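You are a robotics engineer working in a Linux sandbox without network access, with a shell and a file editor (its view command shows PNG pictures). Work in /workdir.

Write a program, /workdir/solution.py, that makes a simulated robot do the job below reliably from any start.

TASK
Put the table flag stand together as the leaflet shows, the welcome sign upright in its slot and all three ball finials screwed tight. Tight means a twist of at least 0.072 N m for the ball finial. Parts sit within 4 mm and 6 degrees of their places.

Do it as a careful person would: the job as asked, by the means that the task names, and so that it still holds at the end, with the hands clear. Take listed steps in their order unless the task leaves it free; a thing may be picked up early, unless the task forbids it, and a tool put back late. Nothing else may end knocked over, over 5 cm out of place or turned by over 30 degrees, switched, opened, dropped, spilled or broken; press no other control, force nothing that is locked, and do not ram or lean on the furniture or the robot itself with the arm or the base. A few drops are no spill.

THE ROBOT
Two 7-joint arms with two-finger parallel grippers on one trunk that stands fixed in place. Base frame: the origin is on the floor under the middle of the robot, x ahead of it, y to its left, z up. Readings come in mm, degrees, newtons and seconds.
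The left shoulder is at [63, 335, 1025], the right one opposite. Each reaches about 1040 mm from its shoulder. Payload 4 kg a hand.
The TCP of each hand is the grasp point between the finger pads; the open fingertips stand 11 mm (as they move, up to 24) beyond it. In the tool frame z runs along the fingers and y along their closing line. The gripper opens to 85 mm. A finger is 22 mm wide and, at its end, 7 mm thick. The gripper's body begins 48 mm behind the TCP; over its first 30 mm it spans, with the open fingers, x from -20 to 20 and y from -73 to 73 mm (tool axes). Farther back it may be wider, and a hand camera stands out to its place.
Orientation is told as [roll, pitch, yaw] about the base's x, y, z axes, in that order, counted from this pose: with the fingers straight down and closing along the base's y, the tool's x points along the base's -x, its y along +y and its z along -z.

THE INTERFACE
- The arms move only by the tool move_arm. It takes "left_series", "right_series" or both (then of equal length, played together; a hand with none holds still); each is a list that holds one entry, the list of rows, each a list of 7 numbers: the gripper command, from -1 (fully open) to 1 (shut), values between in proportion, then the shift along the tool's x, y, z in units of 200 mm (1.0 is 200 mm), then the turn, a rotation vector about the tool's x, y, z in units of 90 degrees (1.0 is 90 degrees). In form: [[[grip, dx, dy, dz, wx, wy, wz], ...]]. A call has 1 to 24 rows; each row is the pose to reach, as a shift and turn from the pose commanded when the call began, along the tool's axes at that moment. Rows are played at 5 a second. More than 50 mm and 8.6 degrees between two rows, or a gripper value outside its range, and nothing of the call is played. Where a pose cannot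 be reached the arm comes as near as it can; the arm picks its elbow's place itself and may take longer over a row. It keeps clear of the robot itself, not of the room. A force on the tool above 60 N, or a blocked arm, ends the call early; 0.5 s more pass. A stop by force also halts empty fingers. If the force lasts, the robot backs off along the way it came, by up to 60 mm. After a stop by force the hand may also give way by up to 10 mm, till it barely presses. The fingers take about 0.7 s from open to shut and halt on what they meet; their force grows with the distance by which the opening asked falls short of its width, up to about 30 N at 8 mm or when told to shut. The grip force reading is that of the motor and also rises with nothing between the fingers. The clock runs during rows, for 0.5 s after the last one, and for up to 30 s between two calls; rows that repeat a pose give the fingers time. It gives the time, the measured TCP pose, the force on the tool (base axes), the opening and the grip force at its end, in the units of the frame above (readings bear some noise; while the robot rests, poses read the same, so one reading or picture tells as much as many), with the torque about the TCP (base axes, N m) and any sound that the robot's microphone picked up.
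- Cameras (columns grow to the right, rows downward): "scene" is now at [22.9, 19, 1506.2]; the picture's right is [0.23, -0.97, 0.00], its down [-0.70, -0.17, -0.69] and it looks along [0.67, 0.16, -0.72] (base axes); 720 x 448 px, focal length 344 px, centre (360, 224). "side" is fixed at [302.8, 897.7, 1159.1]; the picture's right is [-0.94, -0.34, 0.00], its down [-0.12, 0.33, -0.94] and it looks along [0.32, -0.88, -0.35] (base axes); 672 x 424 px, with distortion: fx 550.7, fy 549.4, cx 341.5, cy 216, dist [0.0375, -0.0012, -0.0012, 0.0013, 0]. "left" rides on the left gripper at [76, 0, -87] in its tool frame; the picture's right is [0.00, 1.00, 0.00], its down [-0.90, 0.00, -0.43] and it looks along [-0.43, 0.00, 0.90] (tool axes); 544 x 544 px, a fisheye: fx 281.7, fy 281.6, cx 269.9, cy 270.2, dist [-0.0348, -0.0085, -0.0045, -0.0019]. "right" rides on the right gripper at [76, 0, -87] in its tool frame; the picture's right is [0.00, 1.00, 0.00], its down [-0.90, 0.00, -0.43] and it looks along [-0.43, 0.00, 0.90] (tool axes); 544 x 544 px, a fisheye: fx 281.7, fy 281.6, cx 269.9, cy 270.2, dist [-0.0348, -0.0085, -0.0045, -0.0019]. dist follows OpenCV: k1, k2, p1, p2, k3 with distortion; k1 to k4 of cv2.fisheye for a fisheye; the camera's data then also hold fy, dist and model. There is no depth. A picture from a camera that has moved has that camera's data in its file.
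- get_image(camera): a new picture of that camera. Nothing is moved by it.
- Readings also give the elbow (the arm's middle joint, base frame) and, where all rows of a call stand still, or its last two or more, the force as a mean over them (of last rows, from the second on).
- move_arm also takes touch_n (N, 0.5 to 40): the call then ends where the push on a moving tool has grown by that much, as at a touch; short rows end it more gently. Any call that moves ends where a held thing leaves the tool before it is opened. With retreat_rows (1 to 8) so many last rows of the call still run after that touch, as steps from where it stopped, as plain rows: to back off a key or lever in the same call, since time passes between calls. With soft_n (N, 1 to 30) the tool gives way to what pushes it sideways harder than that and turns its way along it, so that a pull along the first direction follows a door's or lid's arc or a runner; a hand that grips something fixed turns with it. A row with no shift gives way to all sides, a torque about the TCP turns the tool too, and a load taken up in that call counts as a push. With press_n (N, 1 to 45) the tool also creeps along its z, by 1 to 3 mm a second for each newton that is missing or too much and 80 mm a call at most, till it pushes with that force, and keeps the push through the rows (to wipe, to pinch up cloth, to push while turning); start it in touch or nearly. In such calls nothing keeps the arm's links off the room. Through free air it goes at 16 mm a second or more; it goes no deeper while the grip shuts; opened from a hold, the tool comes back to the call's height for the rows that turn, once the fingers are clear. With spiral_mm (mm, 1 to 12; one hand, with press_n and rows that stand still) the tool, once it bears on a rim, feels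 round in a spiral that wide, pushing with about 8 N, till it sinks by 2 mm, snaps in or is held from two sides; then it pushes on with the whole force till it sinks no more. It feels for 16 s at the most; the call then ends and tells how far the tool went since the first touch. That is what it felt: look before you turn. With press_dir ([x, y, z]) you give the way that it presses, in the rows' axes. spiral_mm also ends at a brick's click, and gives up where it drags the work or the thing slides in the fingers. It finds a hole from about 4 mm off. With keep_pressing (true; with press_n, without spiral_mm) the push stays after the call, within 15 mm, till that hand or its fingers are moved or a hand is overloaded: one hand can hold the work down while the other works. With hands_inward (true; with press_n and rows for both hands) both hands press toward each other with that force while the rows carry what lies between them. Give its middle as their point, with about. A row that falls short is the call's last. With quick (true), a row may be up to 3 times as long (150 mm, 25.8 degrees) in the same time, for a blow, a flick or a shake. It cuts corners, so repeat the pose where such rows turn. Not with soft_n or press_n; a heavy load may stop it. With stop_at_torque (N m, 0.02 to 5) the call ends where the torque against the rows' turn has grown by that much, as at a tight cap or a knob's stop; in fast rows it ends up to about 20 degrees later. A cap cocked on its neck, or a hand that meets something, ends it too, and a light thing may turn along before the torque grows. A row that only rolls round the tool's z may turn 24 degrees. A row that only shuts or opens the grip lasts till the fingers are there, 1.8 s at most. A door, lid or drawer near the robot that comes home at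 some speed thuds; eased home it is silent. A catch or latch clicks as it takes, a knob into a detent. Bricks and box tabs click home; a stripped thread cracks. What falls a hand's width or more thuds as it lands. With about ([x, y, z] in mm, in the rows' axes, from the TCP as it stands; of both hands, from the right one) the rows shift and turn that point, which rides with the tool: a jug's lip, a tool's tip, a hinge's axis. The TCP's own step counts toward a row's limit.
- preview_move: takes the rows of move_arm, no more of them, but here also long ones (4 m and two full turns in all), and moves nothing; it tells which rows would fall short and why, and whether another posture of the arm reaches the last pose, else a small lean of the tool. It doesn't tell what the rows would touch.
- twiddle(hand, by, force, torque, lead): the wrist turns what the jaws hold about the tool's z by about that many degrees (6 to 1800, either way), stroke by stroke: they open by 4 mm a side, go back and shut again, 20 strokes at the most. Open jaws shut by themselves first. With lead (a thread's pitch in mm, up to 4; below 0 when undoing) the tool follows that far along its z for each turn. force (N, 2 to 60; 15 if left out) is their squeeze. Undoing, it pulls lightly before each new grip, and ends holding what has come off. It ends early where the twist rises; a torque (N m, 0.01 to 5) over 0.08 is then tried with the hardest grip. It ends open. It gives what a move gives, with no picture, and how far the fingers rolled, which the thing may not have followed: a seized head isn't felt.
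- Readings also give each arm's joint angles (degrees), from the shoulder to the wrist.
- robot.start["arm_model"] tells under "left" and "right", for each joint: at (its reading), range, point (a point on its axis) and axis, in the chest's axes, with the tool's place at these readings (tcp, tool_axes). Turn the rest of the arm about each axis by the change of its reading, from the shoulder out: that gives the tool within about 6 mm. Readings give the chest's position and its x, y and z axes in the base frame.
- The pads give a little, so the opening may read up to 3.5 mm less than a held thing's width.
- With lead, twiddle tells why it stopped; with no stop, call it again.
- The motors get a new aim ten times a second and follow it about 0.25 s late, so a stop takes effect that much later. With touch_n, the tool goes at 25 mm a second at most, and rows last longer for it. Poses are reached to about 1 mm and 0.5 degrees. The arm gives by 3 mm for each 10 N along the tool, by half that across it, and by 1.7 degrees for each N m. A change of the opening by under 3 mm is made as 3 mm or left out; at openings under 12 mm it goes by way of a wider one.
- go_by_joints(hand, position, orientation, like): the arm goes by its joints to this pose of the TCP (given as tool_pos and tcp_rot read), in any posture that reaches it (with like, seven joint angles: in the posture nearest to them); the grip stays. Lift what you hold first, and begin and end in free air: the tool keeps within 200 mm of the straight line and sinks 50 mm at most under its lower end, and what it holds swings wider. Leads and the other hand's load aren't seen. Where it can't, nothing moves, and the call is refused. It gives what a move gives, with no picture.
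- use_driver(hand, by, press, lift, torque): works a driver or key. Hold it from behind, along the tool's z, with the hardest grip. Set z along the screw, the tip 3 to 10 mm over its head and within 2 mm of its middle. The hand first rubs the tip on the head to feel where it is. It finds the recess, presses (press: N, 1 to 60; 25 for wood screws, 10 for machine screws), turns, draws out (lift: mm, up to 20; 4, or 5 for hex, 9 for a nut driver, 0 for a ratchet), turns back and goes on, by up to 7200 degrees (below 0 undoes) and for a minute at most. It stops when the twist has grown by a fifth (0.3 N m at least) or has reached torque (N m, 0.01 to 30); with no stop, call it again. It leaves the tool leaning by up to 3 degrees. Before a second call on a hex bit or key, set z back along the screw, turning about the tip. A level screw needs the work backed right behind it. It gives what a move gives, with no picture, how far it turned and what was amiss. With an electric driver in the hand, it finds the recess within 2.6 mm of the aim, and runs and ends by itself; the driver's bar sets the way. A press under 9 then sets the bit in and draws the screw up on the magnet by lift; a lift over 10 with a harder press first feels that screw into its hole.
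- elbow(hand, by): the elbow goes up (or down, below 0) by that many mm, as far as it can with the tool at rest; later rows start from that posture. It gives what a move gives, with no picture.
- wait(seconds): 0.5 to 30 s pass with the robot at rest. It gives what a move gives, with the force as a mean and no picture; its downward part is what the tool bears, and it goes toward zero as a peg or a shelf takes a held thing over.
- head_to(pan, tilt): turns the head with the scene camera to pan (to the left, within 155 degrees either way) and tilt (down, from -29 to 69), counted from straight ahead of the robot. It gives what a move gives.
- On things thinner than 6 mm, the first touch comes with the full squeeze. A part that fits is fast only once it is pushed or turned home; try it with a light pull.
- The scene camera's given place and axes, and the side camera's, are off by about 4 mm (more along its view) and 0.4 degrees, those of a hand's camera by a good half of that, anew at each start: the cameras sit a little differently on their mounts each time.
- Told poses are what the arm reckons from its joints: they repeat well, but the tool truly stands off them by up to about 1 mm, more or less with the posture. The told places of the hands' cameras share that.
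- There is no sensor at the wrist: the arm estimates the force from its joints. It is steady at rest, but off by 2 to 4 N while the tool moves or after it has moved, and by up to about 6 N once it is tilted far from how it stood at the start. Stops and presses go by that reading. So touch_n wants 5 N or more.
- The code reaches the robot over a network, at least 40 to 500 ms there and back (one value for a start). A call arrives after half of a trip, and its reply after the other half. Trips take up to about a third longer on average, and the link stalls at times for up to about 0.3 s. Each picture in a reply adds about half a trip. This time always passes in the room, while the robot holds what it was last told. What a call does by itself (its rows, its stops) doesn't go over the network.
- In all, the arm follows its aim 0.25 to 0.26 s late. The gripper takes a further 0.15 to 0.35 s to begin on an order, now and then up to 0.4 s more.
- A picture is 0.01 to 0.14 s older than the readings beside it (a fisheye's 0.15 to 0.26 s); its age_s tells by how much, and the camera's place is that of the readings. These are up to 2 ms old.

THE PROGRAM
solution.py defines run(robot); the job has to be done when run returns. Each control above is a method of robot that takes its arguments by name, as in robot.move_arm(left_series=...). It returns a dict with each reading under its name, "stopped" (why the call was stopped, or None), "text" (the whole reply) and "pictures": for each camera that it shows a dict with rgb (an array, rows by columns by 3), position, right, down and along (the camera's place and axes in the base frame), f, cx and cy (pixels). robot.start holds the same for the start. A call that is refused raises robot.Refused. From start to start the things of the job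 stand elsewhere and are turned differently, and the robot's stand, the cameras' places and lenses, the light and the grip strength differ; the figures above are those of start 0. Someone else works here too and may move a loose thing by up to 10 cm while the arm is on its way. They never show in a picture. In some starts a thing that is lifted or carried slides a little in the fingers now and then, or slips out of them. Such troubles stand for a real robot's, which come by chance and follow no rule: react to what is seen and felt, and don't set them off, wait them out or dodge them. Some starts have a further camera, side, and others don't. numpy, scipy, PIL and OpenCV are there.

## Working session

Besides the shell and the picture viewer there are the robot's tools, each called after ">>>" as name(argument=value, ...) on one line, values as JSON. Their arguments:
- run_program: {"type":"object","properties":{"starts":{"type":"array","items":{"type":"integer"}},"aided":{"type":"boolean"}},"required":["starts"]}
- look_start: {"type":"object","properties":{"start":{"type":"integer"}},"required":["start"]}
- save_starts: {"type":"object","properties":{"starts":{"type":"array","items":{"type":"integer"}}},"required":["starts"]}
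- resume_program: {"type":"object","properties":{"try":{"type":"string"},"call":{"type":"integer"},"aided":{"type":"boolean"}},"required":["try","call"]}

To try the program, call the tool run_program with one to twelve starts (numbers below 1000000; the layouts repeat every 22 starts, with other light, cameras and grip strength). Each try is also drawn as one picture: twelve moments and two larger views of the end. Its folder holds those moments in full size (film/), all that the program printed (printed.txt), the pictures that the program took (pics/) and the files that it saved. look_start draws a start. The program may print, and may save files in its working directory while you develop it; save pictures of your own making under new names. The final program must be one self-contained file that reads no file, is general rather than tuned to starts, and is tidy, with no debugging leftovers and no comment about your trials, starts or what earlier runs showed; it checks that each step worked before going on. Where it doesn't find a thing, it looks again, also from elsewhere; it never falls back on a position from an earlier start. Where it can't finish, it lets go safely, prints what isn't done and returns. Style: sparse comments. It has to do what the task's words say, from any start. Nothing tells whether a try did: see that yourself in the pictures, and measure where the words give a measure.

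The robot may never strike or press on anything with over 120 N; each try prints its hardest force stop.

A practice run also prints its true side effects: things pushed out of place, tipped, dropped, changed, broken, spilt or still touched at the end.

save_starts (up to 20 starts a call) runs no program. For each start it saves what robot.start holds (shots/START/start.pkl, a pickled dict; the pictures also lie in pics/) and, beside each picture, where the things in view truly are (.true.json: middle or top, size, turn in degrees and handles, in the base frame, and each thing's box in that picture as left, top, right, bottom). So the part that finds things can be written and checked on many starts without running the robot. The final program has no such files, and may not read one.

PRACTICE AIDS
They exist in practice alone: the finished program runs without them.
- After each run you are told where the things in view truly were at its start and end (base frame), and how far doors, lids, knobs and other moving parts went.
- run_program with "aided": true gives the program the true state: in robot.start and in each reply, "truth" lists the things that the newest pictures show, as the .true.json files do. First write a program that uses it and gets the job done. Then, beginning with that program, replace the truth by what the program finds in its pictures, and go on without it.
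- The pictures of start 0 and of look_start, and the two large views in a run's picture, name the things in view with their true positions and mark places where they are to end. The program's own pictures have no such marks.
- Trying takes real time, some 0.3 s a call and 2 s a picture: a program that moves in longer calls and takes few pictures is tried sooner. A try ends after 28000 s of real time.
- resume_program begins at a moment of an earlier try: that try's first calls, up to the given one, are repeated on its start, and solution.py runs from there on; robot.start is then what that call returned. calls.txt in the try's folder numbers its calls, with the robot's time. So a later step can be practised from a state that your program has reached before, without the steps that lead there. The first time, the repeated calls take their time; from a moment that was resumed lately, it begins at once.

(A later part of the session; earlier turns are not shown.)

```bash
cd /workdir/dev; cat d_motion.py e_scene.py
```

```text
# ------------------------------------------------------------------ motion

class Trouble(Exception):
    pass


class Arm:
    def __init__(self, rig, side):
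        self.rig, self.side = rig, side
        self.out = 1 if side == "left" else -1
        self.chain = Chain(rig.now["arm_model"][side], vec(*rig.now["chest position"]))
        self.grip = grip_for(self.opening)
        self.load = self.grasps = self.way_out = None

    @property
    def T(self):
        R = Rotation.from_euler("xyz", self.rig.now[self.side + "_tcp_rot"], degrees=True)
        return pose(self.rig.now[self.side + "_tool_pos"], R.as_matrix() @ DOWN)

    @property
    def q(self):
        return vec(*self.rig.now[self.side + "_joint angles"])

    @property
    def opening(self):
        return max(0.0, self.rig.now[self.side + "_opening"])

    @property
    def other(self):
        return self.rig.arms[self.side == "left"]

    def boxes(self, T=None, q=None, opening=None):
        """The hand's and the links' boxes, as they stand or at another posture."""
        T, q = (self.T, self.q) if T is None else (T, q)
        joints = self.chain.forward(q[None])[2][0, 1::2]
        links = [placed(pose(a, frame(b - a, Z + 0.01)), box((-48, 48), (-48, 48), (-45, norm(b - a) + 45)))
                 for a, b in zip(joints, joints[1:])]
        return np.concatenate([placed(T, hand_boxes(self.opening if opening is None else opening)), *links])

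    def link_room(self, q, boxes):
        shoulder, elbow, wrist = self.chain.forward(q)[2][:, 1::2, None].transpose(1, 0, 2, 3)
        t = np.linspace(0, 1, 7)[:, None]
        P = np.concatenate([elbow + 0.6 * t * (shoulder - elbow), elbow + t * (wrist - elbow)], 1)
        return clearance(np.pad(P, ((0, 0), (0, 0), (0, 1)), constant_values=52), boxes)

    def poses(self, q):
        p, R = self.chain.forward(q)[:2]
        T = np.tile(np.eye(4), (len(q), 1, 1))
        T[:, :3, :3], T[:, :3, 3] = R, p
        return T

    def strain(self, T):
        """A cost for how far the arm must stretch to each pose; infinite out of its reach."""
        d = np.linalg.norm(backed(T, self.chain.hand)[..., :3, 3] - self.chain.shoulder, axis=-1)
        spare = self.chain.upper + self.chain.fore - 13 - d
        return np.where((d > 360) & (spare > 0), np.maximum(0, 1.5 - spare / 20), np.inf)

    def postures(self, path, boxes):
        """Postures at the path's first pose from which the rest can be followed, best first."""
        start = q = self.chain.postures(path[0])
        margin, room = np.full(len(q), 180.0), np.full(len(q), 180.0)
        for T in path:
            if not len(q):
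                break
            q, err = self.chain.refine(q, T, 5)
            margin = np.minimum(margin, self.chain.margin(q))
            room = np.minimum(room, self.link_room(q, boxes))
            good = (err < 1) & (margin > 7) & (room > 8)
            start, q, margin, room = start[good], q[good], margin[good], room[good]
        if not len(q):
            return start
        elbow = self.chain.forward(start)[2][:, 3]
        cost = (0.1 * np.abs(start - self.q).sum(1) + 3 * np.maximum(0, 30 - margin) - room
                - 0.08 * elbow[:, 2] + 0.2 * np.maximum(0, 230 - self.out * elbow[:, 1]))
        return start[np.argsort(cost)]

    def route(self, goal, boxes, rng):
        """Joint waypoints to goal: the straight way, or one bowed upward and back."""
        load = placed(inv(self.T), self.load.boxes) if self.load else NOTHING
        spheres = np.vstack([hand_beads(self.opening), beads(load)])

        def room(q):
            T = self.poses(q)
            over_table = np.minimum(T[:, 0, 3] - AREA[0, 0], self.rig.span[1] - T[:, 1, 3]) - 40
            return np.column_stack([clearance(carried(T, spheres), boxes), self.link_room(q, boxes)]
                                   + [over_table] * bool(self.load))

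        ends = room(np.array([self.q, goal])) - 1.5
        for i in range(70):
            way = [self.q, goal]
            if i:
                first, last = rng.choice([0, 0, 0.15, 0.3], 2)
                q = self.q + vec(first, 0.5, 1 - last)[:, None] * (goal - self.q)
                bow = rng.uniform((-1, -0.5, 0.3), (0.4, 0.5, 1)) * min(40 + 12 * i, 260) + rng.normal(0, i, (3, 3))
                back = rng.uniform(40, 130, (3, 1)) * (rng.random((3, 1)) < vec(0.4, 0, 0.4)[:, None])
                T = shifted(backed(self.poses(q), back), np.where(back, 0.2, 1) * bow)
                q[1] += rng.normal(0, np.clip(i - 15, 0, 30), 7)
                q = np.clip(self.chain.refine(q, T, 4)[0], self.chain.low + 5, self.chain.high - 5)
                way = [self.q, *q, goal]
            q = np.vstack([np.linspace(a, b, int(np.abs(b - a).max() / 2) + 3) for a, b in zip(way, way[1:])])
            tcp = self.chain.forward(q)[0]
            gone = np.linalg.norm(tcp[:, None] - tcp[[0, -1]], axis=2, keepdims=True)
            need = (ends + 0.12 * gone).min(1, initial=18)
            if (room(q[::4]) >= need[::4]).all() and (room(q) >= need).all():
                return way
        return None

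    def travel(self, postures, boxes):
        rng = np.random.default_rng(len(postures))
        for goal in postures[:4]:
            way = self.route(goal, boxes, rng)
            try:
                if way:
                    for a, b in zip(way, way[1:]):
                        self.by_joints(a, b)
                    return True
            except self.rig.robot.Refused:
                continue
        return False

    def by_joints(self, a, b):
        """Goes from posture a to b, in halves where the way is curved or is refused."""
        poses, span = self.poses(np.linspace(a, b, 9)), np.abs(b - a).max()
        tcp, T = poses[:, :3, 3], poses[-1]
        if (np.linalg.norm(tcp - np.linspace(tcp[0], tcp[-1], 9), axis=1).max() < 110
                and tcp[:, 2].min() > tcp[[0, -1], 2].min() - 25):
            angles = Rotation.from_matrix(T[:3, :3] @ DOWN).as_euler("xyz", degrees=True)
            try:
                self.rig.call("go_by_joints", hand=self.side, position=T[:3, 3].tolist(),
                              orientation=angles.tolist(), like=b.tolist())
                return
            except self.rig.robot.Refused:
                if span < 20 and not self.rig.daring:
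                    raise
                if span < 20:
                    if self.feel(T, 12) > 3:
                        raise Trouble(f"something is in the {self.side} arm's way")
                    return
        self.by_joints(a, (a + b) / 2)
        self.by_joints((a + b) / 2, b)

    def play(self, steps, **options):
        """One call through (pose, grip) steps, counted from where the tool stands; True at a touch."""
        back = inv(self.T)
        rows = [[float(v) for v in (grip, *(back @ T)[:3, 3] / 200, *rotvec((back @ T)[:3, :3]) / 90)]
                for T, grip in steps]
        self.grip = steps[-1][1]
        stopped = self.rig.call("move_arm", **{self.side + "_series": [rows]}, **options)["stopped"]
        if not (stopped or "press_n" in options) and max(gap(self.T, steps[-1][0])) > 8:
            raise Trouble(f"the {self.side} arm fell short")
        return bool(stopped)

    def follow(self, T, step=20.0, **options):
        A = self.T
        shift, turn = gap(A, T)
        n = int(max(shift / step, turn / 6)) + 1
        steps = [(blend(A, T, (i + 1) / n), self.grip) for i in range(n)]
        return any(self.play(steps[i:i + 24], **options) for i in range(0, n, 24))

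    def feel(self, T, force=6.0):
        """Moves toward T until something is in the way, and gives the millimetres left."""
        start, left = self.T, np.inf
        while self.follow(T, 4, touch_n=force):
            left, before = gap(self.T, T)[0], left
            if left < 2.5 or left > before - 1.5:
                return left
            self.follow(shifted(self.T, 2.5 * unit(start[:3, 3] - T[:3, 3])))
        return 0.0

    def spiral(self, direction):
        """Presses along direction and feels round for the hole."""
        self.follow(shifted(self.T, -2.5 * direction))
        self.play([(self.T, self.grip)] * 3, press_n=8, spiral_mm=3, press_dir=(direction @ self.T[:3, :3]).tolist())

    def open_to(self, opening):
        if abs(grip_for(opening) - self.grip) > 0.01:
            self.play([(self.T, grip_for(opening))])


def grip_for(opening):
    return float(np.clip(1 - 2 * opening / 85, -1, 1))


class Rig:
    def __init__(self, robot):
        self.robot, self.now = robot, dict(robot.start)
        self.daring = 0.0
        self.span = vec(0, 0)  # the stretch of y where things have been seen, so that there is table
        self.arms = [Arm(self, side) for side in HANDS]

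    def call(self, name, **arguments):
        reply = getattr(self.robot, name)(**arguments)
        self.now.update(reply)
        stopped = reply.get("stopped")
        if stopped and (not {"touch_n", "spiral_mm"} & set(arguments) or "left the tool" in stopped):
            raise Trouble(stopped)
        return reply


# ----------------------------------------------------------------- looking

LENS, SIGHT = vec(76, 0, -87), unit(vec(-0.43, 0, 0.903))
PAST_FINGERS = [rot(Y, 14) @ SIGHT, rot(Y, 34) @ SIGHT]
NARROW = 20.0
VIEWS = np.array([pose(R=tool_down(way + camera, lean, way)) for way in range(0, 360, 30)
                  for lean in (0, 15, 30, 45, 60, 74, 87) for camera in range(0, 360 if lean else 1, 90)])
TABLETOP = box((AREA[0, 0], 1500), (-1500, 700), (TABLE - 40, TABLE - 1))
SURROUNDS = np.array([box((-200, 110), (-250, 250), (0, 1560)), box((AREA[1, 0], 1500), (-1500, 700), (TABLE, 1100)),
                      box((AREA[0, 0], 1500), (-1500, AREA[0, 1] - 20), (TABLE, TABLE + 50))])
UNSEEN = np.array([box(*AREA.T, (TABLE, 925)), box((860, 1000), AREA[:, 1], (TABLE, 1020))])


def aimed(T, target, sight):
    """The poses T, shifted so that target lies at sight from the hand camera."""
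    return shifted(T, target - T[..., :3, :3] @ (LENS + sight) - T[..., :3, 3])


class Scene(Rig):
    """What is known of the things on the table, and the looks that keep it true."""

    def __init__(self, robot):
        super().__init__(robot)
        self.rng = np.random.default_rng(0)
        self.cameras = {}
        self.leaflet, self.base, self.sign = Part("leaflet", LEAFLET), Part("base", BASE), Part("welcome sign", SIGN)
        self.masts = [Part("tall mast", TALL_MAST), Part("short mast", SHORT_MAST), Part("short mast", SHORT_MAST)]
        self.flags = [Part("pink flag", PINK_FLAG), Part("red flag", RED_FLAG), Part("white flag", WHITE_FLAG)]
        self.finials = [Part("ball finial", FINIAL) for _ in range(3)]
        self.holders = [Part("sign holder", SIGN_HOLDER), Part("mast holder", MAST_HOLDER),
                        Part("flag holder", FLAG_HOLDER)]
        self.pieces = [self.sign, *self.masts, *self.flags, *self.finials]
        self.parts = [self.leaflet, self.base, *self.pieces, *self.holders]

    def scenery(self, *ignored):
        return np.concatenate([NOTHING] + [part.boxes for part in self.parts if part not in ignored])

    def obstacles(self, arm, *ignored):
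        unseen = NOTHING if self.cameras and self.base.local is not None else UNSEEN
        return np.concatenate([[TABLETOP], SURROUNDS, unseen, self.scenery(arm.load, *ignored), arm.other.boxes()])

    def ranked(self, costs, count):
        """Indices of the cheapest choices, shuffled a little once a step has failed."""
        order = np.argsort(costs + self.daring * self.rng.normal(size=len(costs)))[:count]
        return order[np.isfinite(costs[order])]

    def reach(self, arm, path):
        """Brings the arm to the path's first pose, in a posture that can follow the rest."""
        boxes = self.obstacles(arm)
        return arm.travel(arm.postures(path, boxes), boxes)

    def rest(self, arm):
        spot = (560, min(arm.out * 330, self.span[1] - 70), 1020) if arm.load else (430, arm.out * 450, 1050)
        rests = [pose(spot, tool_down(way, 10)) for way in (0, -60 * arm.out, 60 * arm.out)]
        return any(max(gap(arm.T, T)) < 10 for T in rests) or any(self.reach(arm, [T]) for T in rests)

    def park(self, arm):
        if not (self.rest(arm) or self.rest(arm.other) and self.rest(arm)):
            raise Trouble(f"the {arm.side} arm finds no way back")

    def snap(self, arm):
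        self.call("wait", seconds=0.5)
        data = self.robot.get_image(camera=arm.side)["pictures"][arm.side]
        picture = Picture(data, arm.T, np.concatenate([arm.boxes(), arm.other.boxes()]))
        if arm in self.cameras:
            picture.develop(*self.cameras[arm])
        return picture

    def snaps(self, arm):
        return [self.snap(arm), self.snap(arm.other)]

    def look(self, arm, points, slope, distance, others=(), ignored=(), keep_clear=NOTHING):
        """A picture of the points, from about that slope and from another side than the places in others."""
        target = points.mean(0)
        T = np.concatenate([aimed(VIEWS, target, k * distance * sight)
                            for k in (1, 1.25, 1.6) for sight in PAST_FINGERS])
        eyes = T[:, :3, 3] + T[:, :3, :3] @ LENS
        way = unit(target - eyes)
        cost = (arm.strain(T) + 3 * np.linalg.norm(eyes - target, axis=1) / distance
                + ((np.degrees(np.arcsin(-way[:, 2])) - slope) / 14) ** 2
                + np.linalg.norm(T[:, :3, :3] - arm.T[:3, :3], axis=(1, 2)) / 3
                + np.maximum(0, arm.out * (arm.other.T[1, 3] - T[:, 1, 3])) / 15)
        for eye in others:
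            cost += 6 * (way @ unit(target - eye)) ** 2
        near = self.ranked(cost, 500)
        boxes = np.concatenate([self.obstacles(arm), keep_clear])
        near = near[clearance(carried(T[near], hand_beads(NARROW)), boxes, 20) > 15][:120]
        screens = np.concatenate([self.scenery(*ignored), arm.other.boxes()])
        brass = self.scenery(*ignored, *(part for part in self.parts if part not in self.masts + self.finials))
        cost = cost[near] + [10 * hidden(eyes[i], points, screens).mean()
                             + 3 * hidden(eyes[i], 3 * points - 2 * eyes[i], brass).mean() for i in near]
        arm.open_to(NARROW)
        for i in near[self.ranked(cost, 25)]:
            if arm.travel(arm.postures([T[i]], boxes), boxes):
                return [self.snap(arm)]
        return []

    def close_ups(self, part, slopes=(70, 45)):
        riders = self.guests(part)
        points = np.vstack([apply(part.T, part.shape.probes[0][1])] + [rider.middle for rider in riders])
        distance = 140 + 0.5 * np.ptp(part.shape.corners, axis=0).max()
        pictures = []
        for arm in self.arms[::1 if part.middle[1] > 0 else -1]:
            if not arm.load and len(pictures) < len(slopes):
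                self.park(arm.other)
                for slope in slopes[len(pictures):]:
                    pictures += self.look(arm, points, slope, distance, [p.eye for p in pictures], [part, *riders])
        if not pictures:
            raise Trouble(f"there is no view of the {part.name}")
        return pictures

    def guests(self, host):
        return [part for guest in self.pieces if guest.host is host for part in (guest, *self.guests(guest))]

    def absent(self, part, pictures):
        return presence(part, pictures, self.scenery(part)) < 0.25

    def expect(self, parts, pictures):
        for part in parts:
            if self.absent(part, pictures):
                raise Trouble(f"the {part.name} isn't where it was")

    def lose(self, part):
        for lost in [part, *self.guests(part)]:
            lost.host = lost.local = None

    def locate(self, kind, pictures, ignored=(), sure=0.4, slack=1.0):
        """Candidate places for loose parts of one kind, as (quality, pose), the best first."""
        shape, screens = kind[0].shape, [self.leaflet, *self.guests(kind[0])]
        colours, ignored = {shape.probes[0][0], shape.solids[0][0]}, [*kind, *ignored]
        decoys = [B for part in self.parts if part not in ignored
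                  for B, (colour, _) in zip(part.boxes, part.shape.solids) if colour in colours or part in screens]
        return search(shape, pictures, self.scenery(*ignored), np.reshape(decoys, (-1, 4, 4)), self.rng, len(kind),
                      sure, slack, [part.T for part in kind if part.local is not None])

    def examine(self, part):
        """Finds a loose part anew from close by; gives the pictures, or none if it isn't to be seen there."""
        for _ in range(3):
            pictures, before = self.close_ups(part), part.middle
            found = [(quality - norm(apply(T, part.shape.middle) - before) / 1000, T)
                     for quality, T in self.locate([part], pictures, sure=0.55, slack=1.5) if quality > 0.3]
            if not found:
                break
            part.T = max(found, key=lambda f: f[0])[1]
            if part is self.sign and part.T[2, 2] < 0.9:
                part.T = right_way_up(part, pictures)
            self.place_holders()
            if norm(part.middle - before) < 15:
                return pictures
        return []

    def place_holders(self):
        def standing(part):
            return part.local is not None and not part.host and part.T[2, 2] > 0.9

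        if standing(self.sign) and self.sign.T[2, 3] > TABLE + 4:
            self.holders[0].T = pose((*self.sign.T[:2, 3], TABLE), frame(Z, self.sign.T[:3, 0]))
        if all(map(standing, self.masts)):
            feet = np.array([mast.T[:3, 3] for mast in self.masts])
            line = np.linalg.svd(feet - feet.mean(0))[2][0]
            self.holders[1].T = pose((*feet.mean(0)[:2], TABLE), frame(Z, line))

    def overview(self):
        pictures, again = [], bool(self.cameras)
        for arm in self.arms:
            if arm.load:
                continue
            self.park(arm.other)
            own, rows = [], (420, 200) if arm.out > 0 else (-240, -20)
            for x, y, R in [(x, y, R) for x, R, order in ((740, tool_down(0, 25), 1), (590, tool_down(0, 25), -1),
                                                          (600, tool_down(180, 12, 0), 1)) for y in rows[::order]]:
                shake = again * self.rng.uniform(-1, 1, 3)
                target = (x, y, TABLE + 10) + shake * (40, 70, 0)
                if self.reach(arm, [aimed(pose(R=rot(Z, 35 * shake[2]) @ R), target, 350 * SIGHT)]):
                    arm.open_to(85)
                    own.append(self.snap(arm))
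            if own and arm not in self.cameras:
                wood = np.median(np.vstack([picture.table_tones() for picture in own]), 0)
                for picture in own:
                    picture.develop(wood, np.zeros(3))
                self.cameras[arm] = wood, lens_offset(own, 85)
                for picture in own:
                    picture.develop(*self.cameras[arm])
            pictures += own
        return pictures

    def survey(self):
        """Looks the table over and finds everything that lies loose on it."""
        pictures, doubtful = self.overview(), []
        loose = [part for part in (self.leaflet, self.base, *self.pieces, self.holders[2]) if not part.host]
        while loose:
            kind = [part for part in loose if part.shape is loose[0].shape]
            found = self.locate(kind, pictures, loose)
            spare = [T for _, T in found[len(kind):]][:2]
            for part, (quality, T) in zip(kind, found + [(0, None)] * len(kind)):
                loose.remove(part)
                if quality < 0.4 and part in self.pieces:
                    doubtful.append((part, [lead for lead in (T, *spare) if lead is not None]))
                if T is not None or part in self.pieces:
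                    part.local = T
            self.place_holders()
        for part, leads in doubtful:
            for part.local in leads:
                if self.examine(part):
                    break
            else:
                part.local = None
        ys = np.append(beads(self.scenery(self.leaflet))[:, 1], self.span)
        self.span = vec(ys.min(), ys.max())

    def find(self, part):
        """Looks closely at a loose part, and after anything near it that seems to have moved."""
        for attempt in range(3):
            pictures = [] if part.local is None else self.examine(part)
            if pictures:
                moved = [other for other in (self.base, *self.pieces) if other is not part and not other.host
                         and other.local is not None and self.absent(other, pictures)]
                if attempt or all(map(self.examine, moved)):
                    return pictures
            self.survey()
        raise Trouble(f"the {part.name} isn't to be found")

    def chain(self, part):
        """The base, and all that stands on it at the part's place."""
        if part is self.base:
            return [part]
        return [self.base, part, *self.guests(part)] if part.host is self.base else self.chain(part.host)

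    def prior(self, part):
        """Sets a part of the stand back in its seat, but for its play there, and gives that play."""
        R, p = part.local[:3, :3], part.local[:3, 3]
        if part is self.base:
            part.local, sigma = pose((*p[:2], TABLE), frame(Z, R[:, 0])), vec(2.5, 2.5, 1.2, 0.25, 0.25, 1.2)
        elif part is self.sign:
            part.local, sigma = pose(SLOT - 8 * Z, frame(Z, X * R[0, 0])), vec(1.5, 0.3, 0.3, 2, 0.3, 0.3)
        elif part in self.masts:
            hole = min(HOLES, key=lambda hole: norm(hole - p))
            R = frame(R[:, 2] * (1, 1, max(1, angle(R[:, 2], Z) / 3)), R[:, 0])
            part.local, sigma = pose(hole - 21 * R[:, 2], R), vec(0.5, 0.5, 0.5, 1.2, 1.2, 0)
        elif part in self.flags:
            part.local = pose((top_of(part.host) - SLEEVE) * Z, frame(Z * R[2, 2], R[:, 0]))
            sigma = vec(0.4, 0.4, 0.3, 0.7, 0.7, 8)
        else:
            top = top_of(part.host) - ENGAGED
            part.local, sigma = pose(np.clip(p[2], top - THREAD, top) * Z), vec(0.2, 0.2, 1.5, 0.5, 0.5, 0)
        return part.T, sigma

    def inspect(self, part, pictures):
        """Fits the stand at the part's place to the pictures."""
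        parts = self.chain(part)
        fit(parts, [*map(self.prior, parts)], pictures, self.scenery(*parts))
        for flag in set(parts) & set(self.flags):
            before, flag.T = flag.T, swivelled(flag, pictures, self.scenery(flag))
            if gap(before, flag.T)[1] > 1:
                fit(parts, [*map(self.prior, parts)], pictures, self.scenery(*parts))

    def review(self):
        """Looks the stand over; what no longer sits on it counts as lost."""
        pictures = self.find(self.base)
        for part in self.guests(self.base):
            if part.host is self.base:
                self.inspect(part, pictures)
            if part.host and self.absent(part, pictures):
                nearer = self.close_ups(part, (45, 25))
                self.inspect(part, nearer)
                if self.absent(part, nearer):
                    self.lose(part)
```

```bash
cd /workdir/dev; cat f_handling.py
```

```text
# ------------------------------------------------------ picking and placing

AWAY, LIFT, HOVER = 45.0, 45.0, 8.0
Plan = namedtuple("Plan", "cost arm grasps T hold seat")


class Goal:
    """The poses (seats) that a part may take on a host, and how deep it goes in at entry."""

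    def __init__(self, host, seats, costs=0.0, depth=0.0, entry=()):
        self.host, self.seats, self.depth, self.entry = host, np.array(seats), depth, entry
        self.costs = np.zeros(len(seats)) + costs

    @property
    def T(self):
        return self.host.T if self.host else np.eye(4)

    @property
    def up(self):
        return self.T[:3, 2]

    def tool(self, part, seat, height=0.0):
        """The tool's pose that holds the part this high over the seat."""
        return shifted(self.T @ seat, height * self.up) @ inv(part.local)

    def offset(self, part):
        """From the nearest seat: how far the part's leading end is aside and above, and its tilt."""
        local = inv(self.T) @ part.T
        seat = self.seats[np.linalg.norm(self.seats[:, :3, :3] - local[:3, :3], axis=(1, 2)).argmin()]
        end = apply(inv(seat), np.mean(self.entry, 0) - self.depth * Z)
        off = apply(local, end) - apply(seat, end)
        return norm(off[:2]), off[2], angle(local[:3, 2], seat[:3, 2])


def crowding(stations, opening, boxes):
    """A cost for how tightly the hand fits through each row of poses; infinite where it doesn't."""
    def room(spheres, obstacles, enough):
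        spheres = carried(stations.reshape(-1, 4, 4), spheres)
        return clearance(spheres, obstacles, enough).reshape(stations.shape[:2]).min(1)

    fingers, palm = room(finger_beads(opening), boxes, 5), room(palm_beads(opening), [TABLETOP, *boxes], 16)
    fits = (fingers > 0.6) & (palm > 4) & (room(finger_beads(opening), [TABLETOP], 1) > 0.3)
    return np.where(fits, (5 - fingers) / 2 + (16 - palm) / 6, np.inf)


def with_retreat(T):
    return np.stack([backed(T, d) for d in np.linspace(0, AWAY, 4)], -3)


def pinched(opening, width):
    return max(width - 4, 0.45) < opening < 1.06 * width + 3


def lifted(T):
    return shifted(T, LIFT * Z)


class Handler(Scene):
    def pinches(self, arm, part, grasps, ignored):
        """Tool poses that can take the part where it is, raised off what it rests on, with their holds and costs."""
        boxes = np.concatenate([SURROUNDS, self.scenery(part, *ignored)])
        contact = backed(part.T @ grasps.T, grasps.depth[:, None] - fingertip(grasps.width))[:, :3, 3]
        slew = rot(Z, grasps.slew)
        lies = shifted(np.tile(pose(R=slew) @ part.T, (len(contact), 1, 1)), contact - contact @ slew.T)
        T = lies @ grasps.T
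        keep = np.isfinite(arm.strain(shifted(T, 3 * Z))) & (T[:, 2, 2] < 0.05)
        T, lies, cost, depth = T[keep], lies[keep], grasps.cost[keep] + abs(grasps.slew) / 6, grasps.depth[keep]
        up = unit(Z - T[:, 2, 1:2] * T[:, :3, 1])
        bite = -depth * (up * T[:, :3, 2]).sum(1) + 11 * np.abs((up * T[:, :3, 0]).sum(1))
        fingers = np.vstack([finger_beads(grasps.opening), finger_beads(grasps.width)[-16:]])
        near = [TABLETOP, *(B for B in boxes if clearance(dots(part.middle[None, None]), [B], 100)[0] < 100)]
        tight = np.arange(len(T))
        while len(tight):
            tight = tight[(clearance(carried(T[tight], fingers), near, 1) < 0.8) & (bite[tight] >= grasps.bite)]
            T[tight] = shifted(T[tight], 0.5 * up[tight])
            bite[tight] -= 0.5
        keep = bite >= grasps.bite
        if grasps.slew:
            body = beads(part.shape.boxes)
            keep &= clearance(carried(lies, body), near, 2) > clearance(carried(part.T[None], body), near, 2) - 1.5
            keep &= clearance(carried(np.linalg.inv(T) @ part.T, body), hand_boxes(grasps.opening), 2) > 1.5
        T, lies, cost = T[keep], lies[keep], cost[keep] + 4 * grasps.bite / bite[keep]
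        stations = np.concatenate([with_retreat(T), shifted(T, LIFT / 2 * Z)[:, None], lifted(T)[:, None]], 1)
        cost += arm.strain(stations).max(1) + crowding(stations, grasps.opening, boxes)
        order = self.ranked(cost, 200)
        return T[order], np.linalg.inv(lies[order]) @ T[order], cost[order]

    def placings(self, arm, part, holds, costs, opening, goal, ignored=(), stay=0.0):
        """The best (cost, hold, seat) for the part, held with the tool at one of holds in its frame."""
        seats = goal.T @ goal.seats
        own = clearance(carried(seats, beads(part.shape.boxes)), self.scenery(part, goal.host, *ignored), 4)
        hold, seat = grid(np.arange(len(holds)), np.flatnonzero(own > 0)).T
        T = seats[seat] @ holds[hold]
        rises = [shifted(T, k * (goal.depth + 2 * HOVER) * goal.up)[:, None] for k in (0.3, 0.6, 1)]
        stations = np.concatenate([with_retreat(T), *rises], 1)
        outward = (unit(T[:, :3, 3] - arm.chain.shoulder) * T[:, :3, 2])[:, :2].sum(1)
        cost = (costs[hold] + goal.costs[seat] + (4 - own[seat]) / 2 + arm.strain(stations).max(1) - outward
                + stay * np.linalg.norm(T[:, :3, :3] - arm.T[:3, :3], axis=(1, 2)))
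        order = self.ranked(cost, 400)
        boxes = np.concatenate([SURROUNDS, self.scenery(part, *ignored)])
        cost = cost[order] + crowding(stations[order], opening, boxes)
        return [(cost[i], hold[order[i]], seat[order[i]]) for i in self.ranked(cost, 25)]

    def can_follow(self, arm, path):
        return len(arm.postures(path, np.concatenate([[TABLETOP], SURROUNDS, self.scenery(arm.load)]))) > 0

    def plan(self, part, goal, ignored=(), arms=None):
        """The best way to take the part to the goal, or None; straight grasps come before slewed ones."""
        for slew in sorted({abs(grasps.slew) for grasps in part.shape.grasps}):
            plans = []
            for arm, grasps in itertools.product(arms or self.arms, part.shape.grasps):
                if abs(grasps.slew) == slew:
                    T, holds, costs = self.pinches(arm, part, grasps, ignored)
                    plans += [Plan(cost, arm, grasps, T[i], holds[i], seat) for cost, i, seat
                              in self.placings(arm, part, holds, costs, grasps.opening, goal, ignored)]
            for i in self.ranked(np.array([plan.cost for plan in plans]), 60):
                _, arm, _, T, hold, seat = plans[i]
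                if (self.can_follow(arm, [backed(T, AWAY), T, lifted(T)])
                        and self.can_follow(arm, self.way_in(goal.T @ goal.seats[seat] @ hold, goal))):
                    return plans[i]
        return None

    @staticmethod
    def way_in(T, goal):
        return [shifted(T, (goal.depth + HOVER) * goal.up), T, backed(T, AWAY)]

    def approach(self, arm, path, opening):
        """Goes to the start of a straight way toward a grasp."""
        arm.open_to(opening)
        path = [backed(path[0], AWAY), *path]
        if not (self.reach(arm, path) or self.rest(arm) and self.reach(arm, path)):
            raise Trouble(f"the {arm.side} arm finds no way there")

    def close_in(self, arm, T, width, shut=0.0):
        arm.follow(backed(T, AWAY))
        arm.way_out = arm.opening
        if arm.feel(T) > 3:
            raise Trouble("something is in the fingers' way")
        arm.open_to(shut)
        if not pinched(arm.opening, width):
            raise Trouble(f"the fingers closed to {arm.opening:.0f} mm")

    def let_go(self, arm):
        """Opens the hand as wide as it came in and draws it back."""
        if arm.way_out is not None:
            arm.open_to(arm.way_out)
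            arm.way_out = arm.load = None
            arm.feel(backed(arm.T, AWAY), 12)

    def pick(self, part, plan):
        (_, arm, grasps, T, hold, _), giver = plan, part.host
        if not giver:
            self.park(arm.other)
        self.approach(arm, [T, lifted(T)], grasps.opening)
        before, contact = part.T, backed(T, -15)[:3, 3]
        pictures, scenery, prior = [self.snap(arm)], self.scenery(part), (pose(contact), vec(2, 2, 0.3, 0.5, 0.5, 3))
        self.expect([part], pictures)
        track([part], [prior], pictures, scenery, part, realigned(part, prior, pictures, scenery, self.rng))
        change = part.T @ inv(before)
        shift = (apply(change, contact) - contact) * (1, 1, 0)
        if norm(shift) > 7:
            raise Trouble(f"the {part.name} has moved")
        T = shifted(turned(T, rot(Z, rotvec(change[:3, :3])[2]), contact), shift)
        self.close_in(arm, backed(T, -grasps.sink), grasps.width, grasps.shut)
        part.T = T @ inv(hold)
        part.hand_to(arm)
        arm.load, arm.grasps = part, grasps
        if giver:
            self.let_go(giver)
            self.park(giver)
        arm.follow(lifted(arm.T), 8)
        pictures = [self.snap(arm)]
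        self.fit_load(arm, pictures)
        if self.absent(part, pictures):
            raise Trouble(f"the {part.name} isn't seen in the hand")

    def fit_load(self, arm, pictures, host=None, raised=0.0):
        """Finds how the part sits in the hand, and with it where its host is, which may have been raised."""
        part, parts = arm.load, self.chain(host) if host else []
        if not pinched(arm.opening, arm.grasps.width):
            raise Trouble(f"the {part.name} has left the tool")
        rolls = 8 if part in self.finials else 3
        priors = [*map(self.prior, parts), (backed(arm.T, -15), vec(2, 0.6, 2, rolls, 8, rolls))]
        doubts = (host, shifted(host.T, raised * Z)) if raised else (
            part, realigned(part, priors[-1], pictures, self.scenery(part), self.rng))
        return track([*parts, part], priors, pictures, self.scenery(*parts, part), *doubts)

    def seats_for(self, arm, goal, stay=0.0):
        """The goal's seats that suit the part as it is held, the best first."""
        choices = self.placings(arm, arm.load, inv(arm.load.local)[None], np.zeros(1), arm.way_out, goal, stay=stay)
        return [goal.seats[seat] for _, _, seat in choices]

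    def carry(self, arm, goal, stay=0.0):
        """Brings the held part over one of the goal's seats; gives it, and whether the arm went far."""
        for seat in self.seats_for(arm, goal, stay):
            path = self.way_in(goal.tool(arm.load, seat), goal)
            if max(gap(arm.T, path[0])) < 20:
                arm.follow(path[0], 5)
                return seat, False
            self.park(arm.other)
            if self.reach(arm, path):
                return seat, True
        raise Trouble(f"the {arm.load.name} can't be placed as it is held")

    def spot(self, arm, goal, seat):
        """Pictures of the held part over its seat, for which the other hand goes where it sees most."""
        pictures, part = [self.snap(arm)], arm.load
        points = np.vstack([apply(goal.T, goal.entry) + rise * goal.up for rise in (1.5, 5)])
        blind = hidden(pictures[0].eye, points, np.concatenate([self.scenery(), arm.boxes()])).mean() >= 0.5
        path = self.way_in(goal.tool(part, seat), goal)
        swept = np.concatenate([placed(T, hand_boxes(arm.way_out)) for T in path])
        slope, ignored = (15, [part, goal.host]) if goal.host in self.masts else (35, [part])
        edge_on = [part.middle + 1000 * part.T[:3, 0]] * 2 * (part is self.sign)
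        for _ in range(1 + blind):
            pictures += self.look(arm.other, np.vstack([points, points + 12 * goal.up]), slope, 150,
                                  [picture.eye for picture in pictures[int(blind):]] + edge_on, ignored, swept)
        return pictures

    def insert(self, arm, goal):
        part = arm.load
        for attempt in range(8):
            seat, far = self.carry(arm, goal, 4.0 * bool(attempt))
            pictures = self.spot(arm, goal, seat) if far or attempt % 3 == 0 else self.snaps(arm)
            seen, matched = self.fit_load(arm, pictures, goal.host)
            self.expect([part, goal.host], pictures)
            if goal.host is self.base and matched[0].sum() < 0.3 * seen[0].sum():
                raise Trouble("the base isn't where it was")
            if max(gap(arm.T, goal.tool(part, seat, goal.depth + HOVER))) > 2.5 + attempt / 3:
                continue
            hover, home = arm.T, False
            try:
                home = self.press_home(arm, goal, seat)
            finally:
                if not home:
                    arm.feel(shifted(arm.T, (hover - arm.T)[2, 3] * goal.up), 10)
            if home:
                part.host, part.local = goal.host, seat
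                self.let_go(arm)
                return self.confirm(part, goal, self.snaps(arm))
        raise Trouble(f"the {part.name} doesn't go in")

    def press_home(self, arm, goal, seat):
        """Lowers the held part into its seat; True if it is seen to be in."""
        part = arm.load

        def height(raised=0.0):
            self.fit_load(arm, self.snaps(arm), goal.host, raised)
            aside, above, tilt = goal.offset(part)
            return above if aside < 5 and tilt < 15 else np.inf

        arm.follow(goal.tool(part, seat, goal.depth + 4), 3)
        if arm.feel(goal.tool(part, seat, -2)) > 6.5:
            arm.spiral(-goal.up)
        above, pressed = height(), arm.T
        if part in self.finials and above > 0.8:
            # A finial that has caught the stud takes the mast along in a light pull, once the arm's give is undone.
            for _ in range(2):
                arm.follow(shifted(pressed, 4 * goal.up), 2)
            caught = height(3.5) < min(above, 2.5) + 1.5
            if caught:
                arm.feel(pressed)
            return caught
        if 2 < above < goal.depth / 2:
            arm.feel(goal.tool(part, seat, -2), 8)
        return above < goal.depth / 2

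    def confirm(self, part, goal, pictures):
        """Checks in the pictures that a placed part sits in its seat."""
        parts = self.chain(part)
        priors = [self.prior(other) for other in parts]
        priors[-1] = part.T, np.maximum(priors[-1][1], (1.5, 1.5, 2, 2, 2, 0))
        track(parts, priors, pictures, self.scenery(*parts))
        aside, above, tilt = goal.offset(part)
        if self.absent(part, pictures) or aside > 4 or above > 4 or tilt > 8:
            raise Trouble(f"the {part.name} isn't seen in its place")

    def free_spots(self, part):
        """Places on the open table for the part, as it lies now but turned any way."""
        ys = np.arange(self.span[0], self.span[1] - 60, 20)
        spots = dots(grid(np.arange(550, 700, 20), ys, (TABLE + 10,)))[:, None]
        room = clearance(spots, self.scenery(part), 110)
        cost = -room / 15 + np.linalg.norm(spots[:, 0, :3] - part.middle, axis=1) / 200
        seats, costs = [], []
        for i in self.ranked(cost, 8):
            for yaw in range(0, 360, 30):
                R = rot(Z, yaw) @ part.T[:3, :3]
                foot = vec(*(R @ part.shape.middle)[:2], (part.shape.corners @ R[2]).min() - 1.5)
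                seats.append(pose(vec(*spots[i, 0, :2], TABLE) - foot, R))
                costs.append(cost[i])
        return np.array(seats), np.array(costs)

    def put_down(self, arm, goal):
        part = arm.load
        arm.feel(goal.tool(part, self.carry(arm, goal)[0]))
        part.hand_to(None)
        self.let_go(arm)

    def set_aside(self, part, goal=None):
        """Moves a loose part to open table; with a goal, to where it can be taken there from."""
        seats, costs = self.free_spots(part)
        here = part.T
        for _ in range(12):
            plan = self.plan(part, Goal(None, seats, costs, 15))
            if not plan:
                break
            part.T = seats[plan.seat]
            useful = not goal or self.plan(part, goal)
            part.T = here
            if useful:
                self.pick(part, plan)
                costs[plan.seat] -= 20
                self.put_down(plan.arm, Goal(None, seats, costs, 15))
                return True
            costs[plan.seat % 12::12] += 3
        return False

    def hand_over(self, part, goal):
        """Lifts the part with one hand and takes it from there with the other, by a hold that suits the goal."""
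        plan = self.plan(part, Goal(None, *self.free_spots(part), 15))
        if not plan:
            return False
        self.pick(part, plan)
        giver = plan.arm
        offers = np.array([pose((630, giver.out * 40, 920), tool_down(way + camera, 35, way))
                           for way in range(0, 360, 30) for camera in range(0, 360, 45)])
        for T in offers[self.ranked(giver.strain(offers) + giver.out * offers[:, 1, 2], 40)]:
            self.parts.append(Part("", OPEN_HAND, T))
            plan = self.plan(Part("", part.shape, T @ part.local), goal, [part], [giver.other])
            self.parts.pop()
            if plan and self.reach(giver, [T, backed(T, AWAY)]):
                self.pick(part, plan)
                return True
        raise Trouble(f"the {part.name} can't be handed over")

    def shove(self, part, options, opening, force):
        """Moves a loose part with the fingers by the best option, given as (cost, arm, pose, shift)."""
        for i in self.ranked(np.array([option[0] for option in options]), 20):
            _, arm, T, shift = options[i]
            if self.can_follow(arm, [backed(T, AWAY), T, shifted(T, shift)]):
                self.park(arm.other)
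                self.approach(arm, [T, shifted(T, shift)], opening)
                arm.way_out = opening
                if arm.feel(T) < 3:
                    arm.feel(shifted(T, shift), force)
                    part.T = shifted(part.T, (arm.T - T)[:3, 3] * (1, 1, 0) - 4 * unit(shift))
                    arm.feel(shifted(arm.T, -4 * unit(shift)), force)
                self.let_go(arm)
                return True
        return False

    def nudge(self, part):
        """Pushes a lying part that offers no grasp along its freest way, with the fingers shut."""
        body, boxes, options = beads(part.boxes), self.scenery(part), []
        stout = self.rng.choice(body[body[:, 3] > 0.6 * body[:, 3].max()], 250)
        hands = np.array([backed(pose(R=tool_down(*angles)), 25)
                          for angles in self.rng.uniform((0, 0, -110), (360, 65, 110), (250, 3))])
        for way, length in grid(range(0, 360, 15), (30, 50)):
            slide = np.array([pose(k * level(way)) for k in np.linspace(0, length, 6)])
            room = clearance(carried(slide, body), boxes, 20)
            if room.min() < min(room[0], 0) - 4 or not in_area(part.middle + 100 * level(way)):
                continue
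            aside = self.rng.uniform((0, -9, -2), (0, 9, 4), (250, 3)) @ rot(Z, way).T
            T = shifted(hands, stout[:, :3] - (stout[:, 3:] + 12) * level(way) + aside)
            start = shifted(T, -8 * level(way))
            stations = np.concatenate([with_retreat(start), slide @ T[:, None]], 1)
            cost = (crowding(stations, 0, boxes) + crowding(with_retreat(start), 0, part.boxes) - room[1:].mean() / 2
                    - length / 10 + level(way)[0] + np.abs((T[:, :3, 3] - part.middle) @ level(way + 90)) / 10)
            for arm in self.arms:
                options += [(c, arm, S, (length + 8) * level(way))
                            for c, S in zip(cost + arm.strain(stations).max(1), start)]
        return (part in self.finials or abs(part.T[2, 2]) < 0.9) and self.shove(part, options, 0, 8)

    def fetch(self, part, goal):
        """Picks the part up so that it can go to the goal, after clearing the way if need be."""
        for _ in range(5):
            self.find(part)
            plan = self.plan(part, goal)
            if plan:
                return self.pick(part, plan)
            if part is self.sign and part.T[2, 2] < 0.9 and self.hand_over(part, goal):
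                return
            ends = part.middle, apply(goal.T, goal.seats[0, :3, 3])
            near = [other for other in self.flags + self.finials if other is not part and not other.host
                    and other.local is not None and min(norm(other.middle - end) for end in ends) < 130]
            hindrances = (other for other in near if self.plan(part, goal, [other]))
            can_rest = part in self.flags + self.finials or part.T[2, 2] < 0.9
            if not (any(self.find(other) and self.set_aside(other) for other in hindrances)
                    or can_rest and self.set_aside(part, goal) or self.nudge(part)):
                break
        raise Trouble(f"there is no grasp for the {part.name}")
```

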